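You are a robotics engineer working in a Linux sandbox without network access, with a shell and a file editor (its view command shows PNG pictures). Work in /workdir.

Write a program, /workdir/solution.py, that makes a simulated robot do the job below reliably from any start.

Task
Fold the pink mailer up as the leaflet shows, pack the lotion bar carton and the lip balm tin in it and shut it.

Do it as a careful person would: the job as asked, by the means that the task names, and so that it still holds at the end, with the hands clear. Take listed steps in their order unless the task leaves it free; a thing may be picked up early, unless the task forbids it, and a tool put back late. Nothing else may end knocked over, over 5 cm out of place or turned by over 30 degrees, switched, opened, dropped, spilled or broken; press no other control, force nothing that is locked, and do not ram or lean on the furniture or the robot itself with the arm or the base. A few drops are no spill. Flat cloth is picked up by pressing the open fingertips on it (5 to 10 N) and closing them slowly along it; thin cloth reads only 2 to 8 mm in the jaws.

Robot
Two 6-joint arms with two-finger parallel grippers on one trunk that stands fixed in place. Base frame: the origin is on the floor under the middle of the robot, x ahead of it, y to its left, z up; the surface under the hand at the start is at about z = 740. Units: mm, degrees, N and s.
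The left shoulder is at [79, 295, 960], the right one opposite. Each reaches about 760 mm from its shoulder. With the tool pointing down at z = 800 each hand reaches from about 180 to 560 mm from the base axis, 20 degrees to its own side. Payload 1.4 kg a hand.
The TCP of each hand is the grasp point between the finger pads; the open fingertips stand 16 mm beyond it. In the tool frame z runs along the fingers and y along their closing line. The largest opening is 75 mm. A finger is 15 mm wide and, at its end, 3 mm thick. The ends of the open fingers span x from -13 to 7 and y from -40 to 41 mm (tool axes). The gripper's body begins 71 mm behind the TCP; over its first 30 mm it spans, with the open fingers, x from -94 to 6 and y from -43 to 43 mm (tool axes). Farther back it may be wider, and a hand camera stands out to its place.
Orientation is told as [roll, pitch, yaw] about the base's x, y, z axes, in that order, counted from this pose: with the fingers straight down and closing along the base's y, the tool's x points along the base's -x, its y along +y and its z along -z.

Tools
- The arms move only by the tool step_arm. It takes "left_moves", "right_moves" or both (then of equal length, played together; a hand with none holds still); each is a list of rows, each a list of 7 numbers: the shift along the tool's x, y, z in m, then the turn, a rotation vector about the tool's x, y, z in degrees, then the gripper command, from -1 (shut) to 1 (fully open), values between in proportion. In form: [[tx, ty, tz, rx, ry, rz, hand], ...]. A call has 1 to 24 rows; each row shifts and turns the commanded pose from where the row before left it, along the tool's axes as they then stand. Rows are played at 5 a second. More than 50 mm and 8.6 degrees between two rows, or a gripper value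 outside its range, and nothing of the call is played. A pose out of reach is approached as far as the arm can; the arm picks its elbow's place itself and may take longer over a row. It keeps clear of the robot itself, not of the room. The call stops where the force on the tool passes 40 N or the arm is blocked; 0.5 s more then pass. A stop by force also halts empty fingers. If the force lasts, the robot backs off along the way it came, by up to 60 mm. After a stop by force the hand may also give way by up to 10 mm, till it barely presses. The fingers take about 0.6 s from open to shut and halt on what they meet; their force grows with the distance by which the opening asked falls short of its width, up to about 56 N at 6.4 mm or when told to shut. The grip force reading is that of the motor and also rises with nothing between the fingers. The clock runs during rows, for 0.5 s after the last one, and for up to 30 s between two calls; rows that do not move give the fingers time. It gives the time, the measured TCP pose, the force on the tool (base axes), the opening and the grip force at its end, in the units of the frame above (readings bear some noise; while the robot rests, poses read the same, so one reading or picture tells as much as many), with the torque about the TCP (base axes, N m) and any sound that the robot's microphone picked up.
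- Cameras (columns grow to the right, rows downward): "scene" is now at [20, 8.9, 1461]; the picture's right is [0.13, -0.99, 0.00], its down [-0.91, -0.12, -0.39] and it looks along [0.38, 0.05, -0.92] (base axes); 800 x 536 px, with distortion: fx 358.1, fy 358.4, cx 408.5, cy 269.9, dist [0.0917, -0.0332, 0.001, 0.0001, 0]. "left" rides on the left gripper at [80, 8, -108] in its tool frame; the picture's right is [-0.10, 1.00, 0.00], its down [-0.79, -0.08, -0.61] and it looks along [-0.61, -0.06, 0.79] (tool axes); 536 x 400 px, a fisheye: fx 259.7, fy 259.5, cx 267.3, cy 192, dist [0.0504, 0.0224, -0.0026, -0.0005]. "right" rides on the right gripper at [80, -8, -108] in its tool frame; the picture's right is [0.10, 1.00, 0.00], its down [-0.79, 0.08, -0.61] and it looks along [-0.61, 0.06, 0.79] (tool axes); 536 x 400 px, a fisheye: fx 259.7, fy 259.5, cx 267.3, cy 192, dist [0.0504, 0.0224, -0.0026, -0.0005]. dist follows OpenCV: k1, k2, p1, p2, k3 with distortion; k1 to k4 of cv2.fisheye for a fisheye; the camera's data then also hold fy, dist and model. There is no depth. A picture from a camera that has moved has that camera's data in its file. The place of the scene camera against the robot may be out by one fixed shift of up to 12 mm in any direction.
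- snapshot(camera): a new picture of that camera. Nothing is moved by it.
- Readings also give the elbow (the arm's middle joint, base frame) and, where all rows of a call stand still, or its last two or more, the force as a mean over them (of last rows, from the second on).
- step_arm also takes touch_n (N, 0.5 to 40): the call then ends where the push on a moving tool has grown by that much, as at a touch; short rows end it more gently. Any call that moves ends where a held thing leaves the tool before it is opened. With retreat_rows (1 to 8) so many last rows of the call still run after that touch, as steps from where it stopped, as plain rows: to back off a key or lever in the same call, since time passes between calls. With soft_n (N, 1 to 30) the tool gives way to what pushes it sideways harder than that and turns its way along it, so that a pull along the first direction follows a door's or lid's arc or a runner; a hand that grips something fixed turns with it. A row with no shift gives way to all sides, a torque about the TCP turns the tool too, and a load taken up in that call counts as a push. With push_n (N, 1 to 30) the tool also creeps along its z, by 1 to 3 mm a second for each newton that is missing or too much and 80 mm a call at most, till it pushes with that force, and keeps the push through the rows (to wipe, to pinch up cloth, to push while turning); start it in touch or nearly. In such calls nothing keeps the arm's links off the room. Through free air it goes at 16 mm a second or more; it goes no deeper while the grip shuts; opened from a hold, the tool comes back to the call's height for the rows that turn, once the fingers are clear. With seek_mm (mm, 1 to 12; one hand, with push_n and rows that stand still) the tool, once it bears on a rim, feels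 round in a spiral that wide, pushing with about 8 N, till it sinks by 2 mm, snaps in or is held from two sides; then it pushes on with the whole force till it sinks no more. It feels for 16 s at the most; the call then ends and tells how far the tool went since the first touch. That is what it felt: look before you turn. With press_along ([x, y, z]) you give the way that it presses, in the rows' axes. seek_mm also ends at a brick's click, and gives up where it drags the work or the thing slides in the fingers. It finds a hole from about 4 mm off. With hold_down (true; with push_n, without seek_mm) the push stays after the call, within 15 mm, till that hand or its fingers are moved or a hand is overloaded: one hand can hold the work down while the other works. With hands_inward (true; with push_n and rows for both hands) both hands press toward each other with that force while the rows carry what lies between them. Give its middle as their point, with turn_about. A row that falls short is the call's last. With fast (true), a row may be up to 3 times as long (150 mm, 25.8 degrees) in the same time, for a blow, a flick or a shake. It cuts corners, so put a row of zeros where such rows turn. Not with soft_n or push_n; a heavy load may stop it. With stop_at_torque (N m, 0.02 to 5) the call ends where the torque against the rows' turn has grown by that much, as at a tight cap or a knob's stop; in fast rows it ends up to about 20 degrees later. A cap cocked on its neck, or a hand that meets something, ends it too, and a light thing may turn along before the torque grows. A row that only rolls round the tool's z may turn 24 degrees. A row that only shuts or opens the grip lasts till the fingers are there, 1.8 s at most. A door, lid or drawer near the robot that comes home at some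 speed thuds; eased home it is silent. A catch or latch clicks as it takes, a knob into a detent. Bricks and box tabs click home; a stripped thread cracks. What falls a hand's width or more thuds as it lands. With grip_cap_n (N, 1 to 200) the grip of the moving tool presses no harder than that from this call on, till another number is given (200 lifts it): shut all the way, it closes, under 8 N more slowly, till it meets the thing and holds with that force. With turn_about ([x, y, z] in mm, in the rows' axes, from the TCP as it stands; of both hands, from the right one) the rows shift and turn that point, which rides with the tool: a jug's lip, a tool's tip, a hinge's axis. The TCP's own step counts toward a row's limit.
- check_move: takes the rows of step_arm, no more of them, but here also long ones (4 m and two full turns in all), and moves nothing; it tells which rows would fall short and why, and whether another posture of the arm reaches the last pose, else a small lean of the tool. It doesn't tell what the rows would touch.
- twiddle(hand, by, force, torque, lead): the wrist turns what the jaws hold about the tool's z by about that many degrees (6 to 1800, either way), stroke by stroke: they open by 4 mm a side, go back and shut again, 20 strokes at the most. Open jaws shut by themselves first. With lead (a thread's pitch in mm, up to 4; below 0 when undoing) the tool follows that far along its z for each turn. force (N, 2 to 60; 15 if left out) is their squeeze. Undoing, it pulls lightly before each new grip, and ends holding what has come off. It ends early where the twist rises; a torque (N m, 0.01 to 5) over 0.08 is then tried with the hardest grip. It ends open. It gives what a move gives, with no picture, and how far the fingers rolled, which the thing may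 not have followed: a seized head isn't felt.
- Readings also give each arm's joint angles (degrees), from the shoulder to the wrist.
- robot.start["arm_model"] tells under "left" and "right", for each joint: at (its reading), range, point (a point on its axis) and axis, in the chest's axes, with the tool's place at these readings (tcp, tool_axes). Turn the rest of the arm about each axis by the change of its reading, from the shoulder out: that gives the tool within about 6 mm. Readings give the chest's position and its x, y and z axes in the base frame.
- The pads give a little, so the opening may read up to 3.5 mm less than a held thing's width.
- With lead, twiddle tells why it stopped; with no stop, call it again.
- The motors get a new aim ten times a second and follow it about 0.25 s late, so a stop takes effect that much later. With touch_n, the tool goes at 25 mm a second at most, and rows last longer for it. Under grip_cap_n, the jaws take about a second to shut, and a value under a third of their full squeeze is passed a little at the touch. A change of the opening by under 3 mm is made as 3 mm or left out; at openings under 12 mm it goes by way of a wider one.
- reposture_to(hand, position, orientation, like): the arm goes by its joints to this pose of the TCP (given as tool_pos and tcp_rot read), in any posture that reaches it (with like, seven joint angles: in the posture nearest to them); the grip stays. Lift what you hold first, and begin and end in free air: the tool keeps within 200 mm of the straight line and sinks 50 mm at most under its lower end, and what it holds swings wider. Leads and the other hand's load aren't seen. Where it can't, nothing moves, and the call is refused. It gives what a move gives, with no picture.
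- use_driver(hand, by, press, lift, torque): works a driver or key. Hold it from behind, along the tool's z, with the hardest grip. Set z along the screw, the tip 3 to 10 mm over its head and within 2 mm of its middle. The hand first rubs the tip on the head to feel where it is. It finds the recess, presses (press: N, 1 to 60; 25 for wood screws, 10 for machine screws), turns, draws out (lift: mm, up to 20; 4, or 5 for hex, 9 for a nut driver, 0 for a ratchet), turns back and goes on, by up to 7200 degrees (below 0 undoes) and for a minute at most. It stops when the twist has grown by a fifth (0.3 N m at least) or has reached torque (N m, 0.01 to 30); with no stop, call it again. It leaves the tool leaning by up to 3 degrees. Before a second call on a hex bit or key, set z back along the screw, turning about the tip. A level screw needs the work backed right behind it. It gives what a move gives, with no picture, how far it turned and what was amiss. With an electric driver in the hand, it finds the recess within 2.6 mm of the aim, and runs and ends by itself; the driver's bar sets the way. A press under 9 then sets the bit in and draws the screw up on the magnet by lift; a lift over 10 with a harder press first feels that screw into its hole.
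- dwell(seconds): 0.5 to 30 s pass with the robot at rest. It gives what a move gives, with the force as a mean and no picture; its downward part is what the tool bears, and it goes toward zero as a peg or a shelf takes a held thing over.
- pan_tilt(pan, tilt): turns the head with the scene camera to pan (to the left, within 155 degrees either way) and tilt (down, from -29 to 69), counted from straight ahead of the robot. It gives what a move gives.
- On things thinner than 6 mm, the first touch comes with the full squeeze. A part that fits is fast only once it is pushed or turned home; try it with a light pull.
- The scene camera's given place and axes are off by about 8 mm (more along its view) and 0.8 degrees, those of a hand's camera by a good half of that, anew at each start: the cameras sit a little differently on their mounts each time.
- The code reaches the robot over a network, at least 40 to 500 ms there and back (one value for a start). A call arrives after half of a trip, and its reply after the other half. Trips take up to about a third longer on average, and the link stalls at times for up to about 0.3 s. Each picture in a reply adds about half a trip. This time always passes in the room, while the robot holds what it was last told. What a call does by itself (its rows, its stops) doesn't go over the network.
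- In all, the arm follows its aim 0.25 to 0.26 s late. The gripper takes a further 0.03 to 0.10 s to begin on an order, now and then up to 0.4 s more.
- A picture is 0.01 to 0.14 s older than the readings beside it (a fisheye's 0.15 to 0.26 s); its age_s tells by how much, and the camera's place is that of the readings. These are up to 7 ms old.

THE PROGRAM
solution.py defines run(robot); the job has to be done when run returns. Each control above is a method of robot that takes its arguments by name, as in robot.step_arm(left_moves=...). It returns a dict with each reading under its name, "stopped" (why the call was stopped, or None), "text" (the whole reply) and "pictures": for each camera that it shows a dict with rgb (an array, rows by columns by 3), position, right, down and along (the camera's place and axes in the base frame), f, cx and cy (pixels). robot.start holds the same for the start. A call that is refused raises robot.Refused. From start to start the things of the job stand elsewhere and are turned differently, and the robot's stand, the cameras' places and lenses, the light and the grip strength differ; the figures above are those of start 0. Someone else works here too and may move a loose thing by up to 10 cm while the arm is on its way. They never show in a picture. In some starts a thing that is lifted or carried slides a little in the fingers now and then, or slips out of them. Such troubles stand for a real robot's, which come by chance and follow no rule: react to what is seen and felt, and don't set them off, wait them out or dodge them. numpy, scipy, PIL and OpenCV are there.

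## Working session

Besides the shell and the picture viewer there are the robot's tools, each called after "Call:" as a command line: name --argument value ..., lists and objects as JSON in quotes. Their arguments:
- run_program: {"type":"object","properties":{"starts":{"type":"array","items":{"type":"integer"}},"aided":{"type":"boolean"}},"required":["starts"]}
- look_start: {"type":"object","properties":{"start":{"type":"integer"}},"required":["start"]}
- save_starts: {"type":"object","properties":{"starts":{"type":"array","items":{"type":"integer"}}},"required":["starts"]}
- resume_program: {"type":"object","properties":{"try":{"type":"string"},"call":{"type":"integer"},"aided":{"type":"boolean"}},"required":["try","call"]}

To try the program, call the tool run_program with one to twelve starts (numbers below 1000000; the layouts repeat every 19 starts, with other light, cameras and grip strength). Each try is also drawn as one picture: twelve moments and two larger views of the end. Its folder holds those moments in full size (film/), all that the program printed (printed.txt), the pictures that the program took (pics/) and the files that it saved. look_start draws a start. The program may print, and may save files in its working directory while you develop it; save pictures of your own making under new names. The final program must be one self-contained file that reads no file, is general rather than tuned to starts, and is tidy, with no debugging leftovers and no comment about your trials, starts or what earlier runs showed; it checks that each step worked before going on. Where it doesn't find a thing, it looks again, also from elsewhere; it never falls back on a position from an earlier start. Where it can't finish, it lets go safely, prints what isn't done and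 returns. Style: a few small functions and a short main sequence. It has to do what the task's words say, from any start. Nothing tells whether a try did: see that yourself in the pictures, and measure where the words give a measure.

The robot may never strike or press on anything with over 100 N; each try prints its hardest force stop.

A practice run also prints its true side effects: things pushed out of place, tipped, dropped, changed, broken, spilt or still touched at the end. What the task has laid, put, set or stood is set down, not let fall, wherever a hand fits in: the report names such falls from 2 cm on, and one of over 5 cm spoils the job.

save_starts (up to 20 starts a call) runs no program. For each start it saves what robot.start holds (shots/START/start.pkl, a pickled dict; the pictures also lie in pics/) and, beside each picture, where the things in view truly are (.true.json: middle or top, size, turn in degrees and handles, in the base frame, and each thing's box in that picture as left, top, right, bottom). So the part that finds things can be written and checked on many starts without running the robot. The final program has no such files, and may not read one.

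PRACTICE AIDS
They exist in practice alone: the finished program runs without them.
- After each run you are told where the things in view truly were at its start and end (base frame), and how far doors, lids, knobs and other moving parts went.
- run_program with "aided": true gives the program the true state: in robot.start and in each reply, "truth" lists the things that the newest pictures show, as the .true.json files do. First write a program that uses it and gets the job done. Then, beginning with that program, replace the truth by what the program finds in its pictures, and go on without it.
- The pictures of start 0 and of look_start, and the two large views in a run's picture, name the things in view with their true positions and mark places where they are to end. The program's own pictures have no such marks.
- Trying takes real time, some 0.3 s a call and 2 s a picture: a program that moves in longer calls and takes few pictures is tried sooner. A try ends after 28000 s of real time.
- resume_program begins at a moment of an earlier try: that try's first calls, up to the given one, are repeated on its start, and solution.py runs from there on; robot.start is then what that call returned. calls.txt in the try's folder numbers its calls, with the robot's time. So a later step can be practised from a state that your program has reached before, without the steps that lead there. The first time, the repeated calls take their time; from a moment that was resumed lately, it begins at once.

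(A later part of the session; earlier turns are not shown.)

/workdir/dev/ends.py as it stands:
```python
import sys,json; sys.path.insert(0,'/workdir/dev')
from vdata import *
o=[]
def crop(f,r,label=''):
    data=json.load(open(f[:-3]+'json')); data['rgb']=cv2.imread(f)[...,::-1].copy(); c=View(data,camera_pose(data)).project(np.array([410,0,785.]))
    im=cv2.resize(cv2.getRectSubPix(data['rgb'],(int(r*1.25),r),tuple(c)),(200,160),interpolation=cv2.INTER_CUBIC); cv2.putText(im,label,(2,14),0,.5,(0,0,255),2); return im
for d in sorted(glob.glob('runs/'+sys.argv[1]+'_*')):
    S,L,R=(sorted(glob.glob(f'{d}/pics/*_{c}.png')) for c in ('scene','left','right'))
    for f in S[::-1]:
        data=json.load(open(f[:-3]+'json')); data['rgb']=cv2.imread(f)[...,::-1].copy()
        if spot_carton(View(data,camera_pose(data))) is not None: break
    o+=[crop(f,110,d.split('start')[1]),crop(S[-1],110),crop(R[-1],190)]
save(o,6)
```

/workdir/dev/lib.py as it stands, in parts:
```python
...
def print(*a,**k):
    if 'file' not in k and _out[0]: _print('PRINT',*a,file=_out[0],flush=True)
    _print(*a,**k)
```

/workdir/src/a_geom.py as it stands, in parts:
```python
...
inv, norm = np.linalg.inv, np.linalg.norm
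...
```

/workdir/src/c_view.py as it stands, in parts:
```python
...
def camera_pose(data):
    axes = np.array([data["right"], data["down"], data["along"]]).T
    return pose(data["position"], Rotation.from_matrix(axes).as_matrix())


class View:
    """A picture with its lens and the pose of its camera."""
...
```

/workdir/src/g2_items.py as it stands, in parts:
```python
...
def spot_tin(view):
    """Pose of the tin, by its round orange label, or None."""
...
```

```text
truly, at the start (base frame, mm): pink mailer middle [383.0, 40.0, 741.0], turned -87.0 degrees; lotion bar carton middle [511.0, 355.0, 749.0], turned -98.0 degrees; pink mailer inside top [387.0, 40.0, 743.0], turned -87.0 degrees; lip balm tin middle [510.0, -287.0, 748.0], turned -111.0 degrees; pink mailer right inner wall middle [392.0, -146.0, 741.0], turned to -0.0 degrees (shut 90.0, open 0.0); pink mailer left inner wall middle [375.0, 225.0, 741.0], turned to -0.0 degrees (shut 90.0, open 0.0); pink mailer right wall top middle [390.0, -113.0, 741.0], turned to -0.0 degrees (shut 90.0, open 0.0); pink mailer left wall top middle [376.0, 192.0, 741.0], turned to -0.0 degrees (shut 90.0, open 0.0); pink mailer right front ear middle [308.0, -72.0, 741.0], turned to -0.0 degrees (shut 90.0, open 0.0); pink mailer right outer wall middle [389.0, -79.0, 741.0], turned to -0.0 degrees (shut 90.0, open 0.0)
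truly, at the end (base frame, mm): pink mailer left wall top middle [430.0, 84.0, 802.0], turned to 90.8 degrees (shut 90.0, open 0.0); pink mailer right wall top middle [418.0, -86.0, 803.0], turned to 89.9 degrees (shut 90.0, open 0.0); pink mailer left outer wall middle [430.0, 87.0, 772.0], turned to 89.5 degrees (shut 90.0, open 0.0); pink mailer right outer wall middle [418.0, -89.0, 772.0], turned to 89.5 degrees (shut 90.0, open 0.0); pink mailer left inner wall middle [429.0, 80.0, 773.0], turned to 88.5 degrees (shut 90.0, open 0.0); pink mailer right inner wall middle [419.0, -82.0, 773.0], turned to 89.4 degrees (shut 90.0, open 0.0); pink mailer lid middle [424.0, -1.0, 800.0], turned to 91.5 degrees (shut 90.0, open 0.0); pink mailer front wall middle [372.0, 2.0, 772.0], turned to 89.3 degrees (shut 90.0, open 0.0); pink mailer tuck flap middle [375.0, 2.0, 771.0], turned to 88.1 degrees (shut 90.0, open 0.0); pink mailer back wall middle [475.0, -4.0, 772.0], turned to 91.1 degrees (shut 90.0, open 0.0); mailer leaflet middle [798.0, 39.0, 873.0], turned -84.0 degrees
truly, parts that move: pink mailer right inner wall turns from 90 (shut) to 0 (open) degrees: -0 at the start, -0 to 105.2 on the way, 89.4 at the end; pink mailer left inner wall turns from 90 (shut) to 0 (open) degrees: -0 at the start, -0 to 109.3 on the way, 88.5 at the end; pink mailer right wall top turns from 90 (shut) to 0 (open) degrees: -0 at the start, -0 to 99.2 on the way, 89.9 at the end; pink mailer left wall top turns from 90 (shut) to 0 (open) degrees: -0 at the start, -0.5 to 98.1 on the way, 90.8 at the end; pink mailer right front ear turns from 90 (shut) to 0 (open) degrees: -0 at the start, -21 to 170.3 on the way, 89.4 at the end; pink mailer right outer wall turns from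 90 (shut) to 0 (open) degrees: -0 at the start, -0 to 90.4 on the way, 89.5 at the end; pink mailer left outer wall turns from 90 (shut) to 0 (open) degrees: -0 at the start, -0.6 to 90.4 on the way, 89.5 at the end; pink mailer left front ear turns from 90 (shut) to 0 (open) degrees: -0 at the start, -21 to 172 on the way, 89.4 at the end
Done: stand the front and back walls up
Done: fold the ears in
Done: roll and lock the side walls
Done: pack the carton and the tin
Done: shut the lid

start 99: the program ran to its end; ended at 861 s after 473 calls; force stops 0; side effects: none; picture: runs/093_start99/film.png
truly, at the start (base frame, mm): pink mailer middle [407.0, 9.0, 741.0], turned -100.0 degrees; lotion bar carton middle [462.0, 334.0, 749.0], turned -61.0 degrees; pink mailer inside top [411.0, 8.0, 743.0], turned -100.0 degrees; lip balm tin middle [483.0, -285.0, 748.0], turned -87.0 degrees; pink mailer left front ear middle [346.0, 129.0, 741.0], turned to -0.0 degrees (shut 90.0, open 0.0); pink mailer front wall middle [327.0, 23.0, 741.0], turned to 0.0 degrees (shut 90.0, open 0.0); pink mailer left outer wall middle [428.0, 126.0, 741.0], turned to -0.0 degrees (shut 90.0, open 0.0); pink mailer left wall top middle [434.0, 160.0, 741.0], turned to -0.0 degrees (shut 90.0, open 0.0); pink mailer left inner wall middle [439.0, 192.0, 741.0], turned to -0.0 degrees (shut 90.0, open 0.0); pink mailer left back ear middle [505.0, 101.0, 741.0], turned to 0.0 degrees (shut 90.0, open 0.0); pink mailer right front ear middle [309.0, -83.0, 741.0], turned to -0.0 degrees (shut 90.0, open 0.0); pink mailer back wall middle [488.0, -5.0, 741.0], turned to -0.0 degrees (shut 90.0, open 0.0); pink mailer right outer wall middle [386.0, -108.0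, 741.0], turned to -0.0 degrees (shut 90.0, open 0.0); pink mailer left lid wing middle [584.0, 79.0, 741.0], turned to 0.0 degrees (shut 90.0, open 0.0); pink mailer right wall top middle [380.0, -141.0, 741.0], turned to -0.0 degrees (shut 90.0, open 0.0); pink mailer right back ear middle [468.0, -111.0, 741.0], turned to 0.0 degrees (shut 90.0, open 0.0)
truly, at the end (base frame, mm): pink mailer left wall top middle [405.0, 85.0, 802.0], turned to 92.3 degrees (shut 90.0, open 0.0); pink mailer right wall top middle [393.0, -85.0, 802.0], turned to 91.5 degrees (shut 90.0, open 0.0); pink mailer left outer wall middle [405.0, 89.0, 772.0], turned to 89.6 degrees (shut 90.0, open 0.0); pink mailer right outer wall middle [392.0, -88.0, 772.0], turned to 89.6 degrees (shut 90.0, open 0.0); pink mailer left inner wall middle [405.0, 81.0, 773.0], turned to 87.0 degrees (shut 90.0, open 0.0); pink mailer left lid wing middle [406.0, 73.0, 778.0], turned to 99.1 degrees (shut 90.0, open 0.0); pink mailer right inner wall middle [393.0, -81.0, 773.0], turned to 87.8 degrees (shut 90.0, open 0.0); pink mailer right lid wing middle [395.0, -71.0, 779.0], turned to 103.3 degrees (shut 90.0, open 0.0); pink mailer lid middle [399.0, 0.0, 800.0], turned to 91.4 degrees (shut 90.0, open 0.0); pink mailer front wall middle [347.0, 4.0, 772.0], turned to 89.3 degrees (shut 90.0, open 0.0); pink mailer back wall middle [450.0, -3.0, 772.0], turned to 91.2 degrees (shut 90.0, open 0.0); mailer leaflet middle [748.0, 149.0, 873.0], turned -75.0 degrees
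truly, parts that move: pink mailer left front ear turns from 90 (shut) to 0 (open) degrees: -0 at the start, -20.4 to 172 on the way, 89.4 at the end; pink mailer front wall turns from 90 (shut) to 0 (open) degrees: 0 at the start, 0 to 146 on the way, 89.3 at the end; pink mailer left outer wall turns from 90 (shut) to 0 (open) degrees: -0 at the start, -0 to 90.4 on the way, 89.6 at the end; pink mailer left wall top turns from 90 (shut) to 0 (open) degrees: -0 at the start, -0 to 98.8 on the way, 92.3 at the end; pink mailer left inner wall turns from 90 (shut) to 0 (open) degrees: -0 at the start, -0 to 107.7 on the way, 87 at the end; pink mailer left back ear turns from 90 (shut) to 0 (open) degrees: 0 at the start, -54 to 172 on the way, 89.5 at the end; pink mailer right front ear turns from 90 (shut) to 0 (open) degrees: -0 at the start, -20.4 to 172 on the way, 89.4 at the end; pink mailer back wall turns from 90 (shut) to 0 (open) degrees: -0 at the start, -0 to 155.5 on the way, 91.2 at the end
Done: stand the front and back walls up
Done: fold the ears in
Done: roll and lock the side walls
Done: pack the carton and the tin
Done: shut the lid

start 100: the program ran to its end; ended at 857 s after 491 calls; force stops 0; side effects: none; picture: runs/093_start100/film.png
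truly, at the start (base frame, mm): pink mailer middle [448.0, -75.0, 741.0], turned -62.0 degrees; lotion bar carton middle [542.0, 263.0, 749.0], turned -123.0 degrees; pink mailer inside top [452.0, -73.0, 743.0], turned -62.0 degrees; lip balm tin middle [558.0, -346.0, 748.0], turned -69.0 degrees; pink mailer left inner wall middle [362.0, 90.0, 741.0], turned to -0.0 degrees (shut 90.0, open 0.0); pink mailer right front ear middle [426.0, -208.0, 741.0], turned to -0.0 degrees (shut 90.0, open 0.0)
truly, at the end (base frame, mm): pink mailer left wall top middle [389.0, 85.0, 802.0], turned to 92.8 degrees (shut 90.0, open 0.0); pink mailer right wall top middle [381.0, -85.0, 802.0], turned to 90.8 degrees (shut 90.0, open 0.0); pink mailer left outer wall middle [389.0, 89.0, 772.0], turned to 89.6 degrees (shut 90.0, open 0.0); pink mailer right outer wall middle [381.0, -88.0, 772.0], turned to 89.5 degrees (shut 90.0, open 0.0); pink mailer left inner wall middle [389.0, 81.0, 773.0], turned to 86.5 degrees (shut 90.0, open 0.0); pink mailer left lid wing middle [390.0, 74.0, 778.0], turned to 98.9 degrees (shut 90.0, open 0.0); pink mailer right inner wall middle [382.0, -81.0, 773.0], turned to 88.5 degrees (shut 90.0, open 0.0); pink mailer lid middle [386.0, 0.0, 800.0], turned to 91.5 degrees (shut 90.0, open 0.0); pink mailer front wall middle [333.0, 2.0, 772.0], turned to 89.3 degrees (shut 90.0, open 0.0); pink mailer back wall middle [436.0, -2.0, 772.0], turned to 91.1 degrees (shut 90.0, open 0.0)
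truly, parts that move: pink mailer left inner wall turns from 90 (shut) to 0 (open) degrees: -0 at the start, -0 to 109.3 on the way, 86.5 at the end; pink mailer right front ear turns from 90 (shut) to 0 (open) degrees: -0 at the start, -21.9 to 170 on the way, 89.4 at the end; pink mailer left wall top turns from 90 (shut) to 0 (open) degrees: -0 at the start, -0.4 to 97.9 on the way, 92.8 at the end; pink mailer left outer wall turns from 90 (shut) to 0 (open) degrees: -0 at the start, -0 to 90.4 on the way, 89.6 at the end; pink mailer left back ear turns from 90 (shut) to 0 (open) degrees: 0 at the start, -40.9 to 172 on the way, 89.4 at the end; pink mailer left lid wing turns from 90 (shut) to 0 (open) degrees: 0 at the start, -1.4 to 172 on the way, 98.9 at the end; pink mailer right inner wall turns from 90 (shut) to 0 (open) degrees: -0 at the start, -0 to 107.4 on the way, 88.5 at the end; pink mailer right wall top turns from 90 (shut) to 0 (open) degrees: -0 at the start, -0 to 98.5 on the way, 90.8 at the end
Done: stand the front and back walls up
Done: fold the ears in
Done: roll and lock the side walls
Done: pack the carton and the tin
Done: shut the lid

start 101: the program ran to its end; ended at 845 s after 484 calls; force stops 0; side effects: none; picture: runs/093_start101/film.png
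truly, at the start (base frame, mm): pink mailer middle [391.0, -99.0, 741.0], turned -109.0 degrees; lotion bar carton middle [503.0, 255.0, 749.0], turned -74.0 degrees; pink mailer inside top [395.0, -100.0, 743.0], turned -109.0 degrees; lip balm tin middle [514.0, -352.0, 748.0], turned -105.0 degrees; pink mailer left front ear middle [349.0, 29.0, 741.0], turned to -0.0 degrees (shut 90.0, open 0.0); pink mailer front wall middle [314.0, -73.0, 741.0], turned to 0.0 degrees (shut 90.0, open 0.0); pink mailer left outer wall middle [429.0, 14.0, 741.0], turned to -0.0 degrees (shut 90.0, open 0.0); pink mailer left wall top middle [440.0, 46.0, 741.0], turned to -0.0 degrees (shut 90.0, open 0.0); pink mailer left inner wall middle [450.0, 77.0, 741.0], turned to -0.0 degrees (shut 90.0, open 0.0); pink mailer right inner wall middle [332.0, -275.0, 741.0], turned to -0.0 degrees (shut 90.0, open 0.0); pink mailer right front ear middle [281.0, -175.0, 741.0], turned to -0.0 degrees (shut 90.0, open 0.0); pink mailer left back ear middle [502.0, -22.0, 741.0], turned to 0.0 degrees (shut 90.0, open 0.0); pink mailer right wall top middle [342.0, -244.0, 741.0], turned to -0.0 degrees (shut 90.0, open 0.0); pink mailer back wall middle [469.0, -125.0, 741.0], turned to -0.0 degrees (shut 90.0, open 0.0); pink mailer right outer wall middle [353.0, -212.0, 741.0], turned to -0.0 degrees (shut 90.0, open 0.0); pink mailer right back ear middle [433.0, -226.0, 741.0], turned to 0.0 degrees (shut 90.0, open 0.0)
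truly, at the end (base frame, mm): pink mailer right wall top middle [401.0, -89.0, 802.0], turned to 90.5 degrees (shut 90.0, open 0.0); pink mailer left wall top middle [408.0, 81.0, 802.0], turned to 91.0 degrees (shut 90.0, open 0.0); pink mailer right outer wall middle [401.0, -93.0, 772.0], turned to 89.5 degrees (shut 90.0, open 0.0); pink mailer left outer wall middle [408.0, 84.0, 772.0], turned to 89.5 degrees (shut 90.0, open 0.0); pink mailer right inner wall middle [401.0, -85.0, 773.0], turned to 88.8 degrees (shut 90.0, open 0.0); pink mailer left inner wall middle [408.0, 77.0, 773.0], turned to 88.3 degrees (shut 90.0, open 0.0); pink mailer lid middle [405.0, -4.0, 800.0], turned to 91.4 degrees (shut 90.0, open 0.0); pink mailer front wall middle [352.0, -2.0, 772.0], turned to 89.2 degrees (shut 90.0, open 0.0); pink mailer back wall middle [455.0, -6.0, 772.0], turned to 91.2 degrees (shut 90.0, open 0.0)
truly, parts that move: pink mailer left front ear turns from 90 (shut) to 0 (open) degrees: -0 at the start, -18 to 172 on the way, 89.4 at the end; pink mailer front wall turns from 90 (shut) to 0 (open) degrees: 0 at the start, 0 to 145 on the way, 89.2 at the end; pink mailer left outer wall turns from 90 (shut) to 0 (open) degrees: -0 at the start, -0 to 90.4 on the way, 89.5 at the end; pink mailer left wall top turns from 90 (shut) to 0 (open) degrees: -0 at the start, -0 to 98.7 on the way, 91 at the end; pink mailer left inner wall turns from 90 (shut) to 0 (open) degrees: -0 at the start, -0 to 108.5 on the way, 88.3 at the end; pink mailer right inner wall turns from 90 (shut) to 0 (open) degrees: -0 at the start, -0 to 108.6 on the way, 88.8 at the end; pink mailer right front ear turns from 90 (shut) to 0 (open) degrees: -0 at the start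, -18 to 165.5 on the way, 89.4 at the end; pink mailer left back ear turns from 90 (shut) to 0 (open) degrees: 0 at the start, -38.5 to 171.5 on the way, 89.5 at the end
Done: stand the front and back walls up
Done: fold the ears in
Done: roll and lock the side walls
Done: pack the carton and the tin
Done: shut the lid

start 102: the program ran to its end; ended at 889 s after 487 calls; force stops 3, the hardest at 40 N; side effects: none; picture: runs/093_start102/film.png
truly, at the start (base frame, mm): pink mailer middle [451.0, -112.0, 741.0], turned -119.0 degrees; lotion bar carton middle [564.0, 212.0, 749.0], turned -99.0 degrees; pink mailer inside top [454.0, -114.0, 743.0], turned -119.0 degrees; lip balm tin middle [575.0, -368.0, 748.0], turned -84.0 degrees; pink mailer right front ear middle [328.0, -167.0, 741.0], turned to -0.0 degrees (shut 90.0, open 0.0); pink mailer right outer wall middle [393.0, -216.0, 741.0], turned to -0.0 degrees (shut 90.0, open 0.0); pink mailer right wall top middle [376.0, -245.0, 741.0], turned to -0.0 degrees (shut 90.0, open 0.0); pink mailer front wall middle [379.0, -72.0, 741.0], turned to 0.0 degrees (shut 90.0, open 0.0); pink mailer right inner wall middle [360.0, -274.0, 741.0], turned to -0.0 degrees (shut 90.0, open 0.0); pink mailer right back ear middle [469.0, -245.0, 741.0], turned to 0.0 degrees (shut 90.0, open 0.0); pink mailer left front ear middle [433.0, 21.0, 741.0], turned to -0.0 degrees (shut 90.0, open 0.0); pink mailer back wall middle [522.0, -152.0, 741.0], turned to -0.0 degrees (shut 90.0, open 0.0); pink mailer left outer wall middle [509.0, -8.0, 741.0], turned to -0.0 degrees (shut 90.0, open 0.0); pink mailer right lid wing middle [544.0, -278.0, 741.0], turned to 0.0 degrees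 (shut 90.0, open 0.0); pink mailer left wall top middle [525.0, 21.0, 741.0], turned to -0.0 degrees (shut 90.0, open 0.0); pink mailer left back ear middle [574.0, -58.0, 741.0], turned to 0.0 degrees (shut 90.0, open 0.0)
truly, at the end (base frame, mm): pink mailer right wall top middle [406.0, -75.0, 803.0], turned to 90.4 degrees (shut 90.0, open 0.0); pink mailer left wall top middle [414.0, 95.0, 802.0], turned to 94.5 degrees (shut 90.0, open 0.0); pink mailer right outer wall middle [405.0, -79.0, 772.0], turned to 89.5 degrees (shut 90.0, open 0.0); pink mailer left outer wall middle [414.0, 98.0, 772.0], turned to 89.6 degrees (shut 90.0, open 0.0); pink mailer right inner wall middle [406.0, -71.0, 773.0], turned to 88.9 degrees (shut 90.0, open 0.0); pink mailer left inner wall middle [414.0, 91.0, 772.0], turned to 84.8 degrees (shut 90.0, open 0.0); pink mailer left lid wing middle [415.0, 83.0, 778.0], turned to 99.1 degrees (shut 90.0, open 0.0); pink mailer lid middle [410.0, 10.0, 800.0], turned to 91.4 degrees (shut 90.0, open 0.0); pink mailer front wall middle [358.0, 12.0, 772.0], turned to 89.2 degrees (shut 90.0, open 0.0); pink mailer back wall middle [461.0, 7.0, 772.0], turned to 91.2 degrees (shut 90.0, open 0.0)
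truly, parts that move: pink mailer right front ear turns from 90 (shut) to 0 (open) degrees: -0 at the start, -16.6 to 166.1 on the way, 89.4 at the end; pink mailer right outer wall turns from 90 (shut) to 0 (open) degrees: -0 at the start, -0 to 90.4 on the way, 89.5 at the end; pink mailer right wall top turns from 90 (shut) to 0 (open) degrees: -0 at the start, -0.5 to 98.9 on the way, 90.4 at the end; pink mailer front wall turns from 90 (shut) to 0 (open) degrees: 0 at the start, 0 to 144.4 on the way, 89.2 at the end; pink mailer right inner wall turns from 90 (shut) to 0 (open) degrees: -0 at the start, -0 to 106.3 on the way, 88.9 at the end; pink mailer right back ear turns from 90 (shut) to 0 (open) degrees: 0 at the start, -44.9 to 166.1 on the way, 89.5 at the end; pink mailer left front ear turns from 90 (shut) to 0 (open) degrees: -0 at the start, -16.6 to 172 on the way, 89.4 at the end; pink mailer back wall turns from 90 (shut) to 0 (open) degrees: -0 at the start, -0 to 153.3 on the way, 91.2 at the end
Done: stand the front and back walls up
Done: fold the ears in
Done: roll and lock the side walls
Done: pack the carton and the tin
Done: shut the lid

start 103: the program ran to its end; ended at 818 s after 477 calls; force stops 0; side effects: none; picture: runs/093_start103/film.png
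truly, at the start (base frame, mm): pink mailer middle [464.0, -68.0, 741.0], turned -63.0 degrees; lotion bar carton middle [591.0, 256.0, 749.0], turned -73.0 degrees; pink mailer inside top [467.0, -66.0, 743.0], turned -63.0 degrees; lip balm tin middle [595.0, -347.0, 748.0], turned -105.0 degrees; pink mailer right front ear middle [440.0, -200.0, 741.0], turned to -0.0 degrees (shut 90.0, open 0.0); pink mailer left inner wall middle [381.0, 98.0, 741.0], turned to -0.0 degrees (shut 90.0, open 0.0)
truly, at the end (base frame, mm): pink mailer right wall top middle [392.0, -86.0, 802.0], turned to 90.7 degrees (shut 90.0, open 0.0); pink mailer left wall top middle [402.0, 84.0, 802.0], turned to 91.4 degrees (shut 90.0, open 0.0); pink mailer right outer wall middle [392.0, -90.0, 772.0], turned to 89.5 degrees (shut 90.0, open 0.0); pink mailer left outer wall middle [402.0, 87.0, 772.0], turned to 89.6 degrees (shut 90.0, open 0.0); pink mailer right inner wall middle [392.0, -82.0, 773.0], turned to 88.7 degrees (shut 90.0, open 0.0); pink mailer left inner wall middle [401.0, 80.0, 773.0], turned to 87.9 degrees (shut 90.0, open 0.0); pink mailer lid middle [397.0, -1.0, 800.0], turned to 91.4 degrees (shut 90.0, open 0.0); pink mailer front wall middle [345.0, 2.0, 772.0], turned to 89.2 degrees (shut 90.0, open 0.0); pink mailer back wall middle [447.0, -4.0, 772.0], turned to 91.2 degrees (shut 90.0, open 0.0)
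truly, parts that move: pink mailer right front ear turns from 90 (shut) to 0 (open) degrees: -0 at the start, -21.6 to 172 on the way, 89.4 at the end; pink mailer left inner wall turns from 90 (shut) to 0 (open) degrees: -0 at the start, -0 to 106.2 on the way, 87.9 at the end; pink mailer left wall top turns from 90 (shut) to 0 (open) degrees: -0 at the start, -0.5 to 99.5 on the way, 91.4 at the end; pink mailer left outer wall turns from 90 (shut) to 0 (open) degrees: -0 at the start, -0 to 90.4 on the way, 89.6 at the end; pink mailer left back ear turns from 90 (shut) to 0 (open) degrees: 0 at the start, -47.2 to 172 on the way, 89.4 at the end; pink mailer right inner wall turns from 90 (shut) to 0 (open) degrees: -0 at the start, -0 to 104.9 on the way, 88.7 at the end; pink mailer right wall top turns from 90 (shut) to 0 (open) degrees: -0 at the start, -0 to 98.4 on the way, 90.7 at the end; pink mailer front wall turns from 90 (shut) to 0 (open) degrees: 0 at the start, 0 to 146.5 on the way, 89.2 at the end
Done: stand the front and back walls up
Done: fold the ears in
Done: roll and lock the side walls
Done: pack the carton and the tin
Done: shut the lid
```

```bash
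cd /workdir; python3 dev/ends.py 093
```

```text
(no output)
```

View /tmp/a.png

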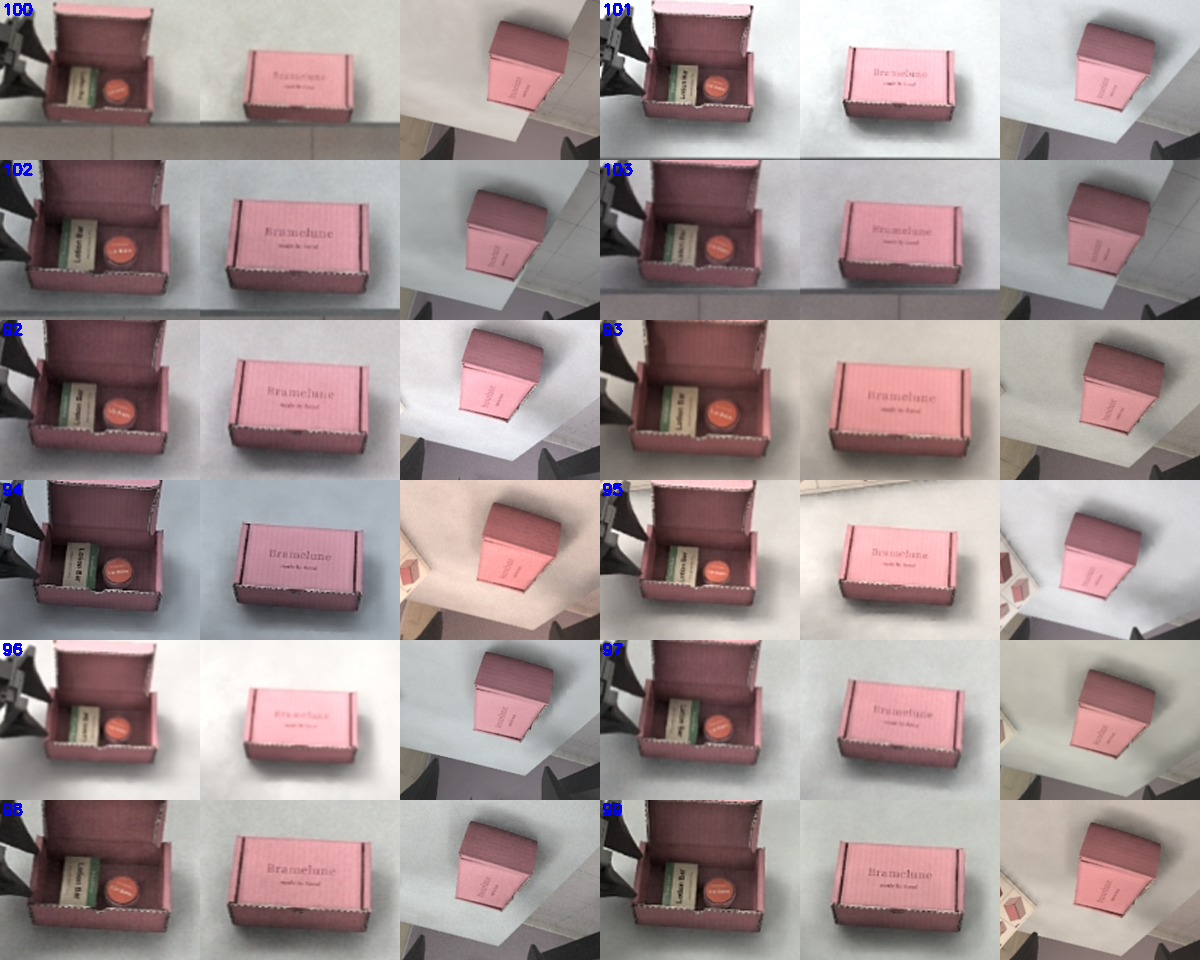

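```bash
cd /workdir; grep -n -i "force\|stop" runs/093_start102/calls.txt | grep -v "left the tool" | cut -c1-170 | head -5; head -3 runs/093_start102/calls.txt | cut -c1-150; cat > /tmp/tin.py <<'EOF'
import sys,json; sys.path.insert(0,'/workdir/dev')
from vdata import *
last=None
for f in sorted(glob.glob('runs/093_start97/pics/*_scene.png')):
    data=json.load(open(f[:-3]+'json')); data['rgb']=cv2.imread(f)[...,::-1].copy()
    t=spot_tin(View(data,camera_pose(data)))
    if t is not None and (last is None or norm(t[:2,3]-last)>8): last=t[:2,3]; print(f[-14:],last)
EOF
python3 /tmp/tin.py
```

```text
1 0.9 s reposture_to
2 2.3 s reposture_to
3 3.5 s pan_tilt
/000_scene.png [ 458.7 -309.2]
/415_scene.png [ 361.5 -297.3]
/439_scene.png [435.  -29.9]
/452_scene.png [416.8 -32.6]
```

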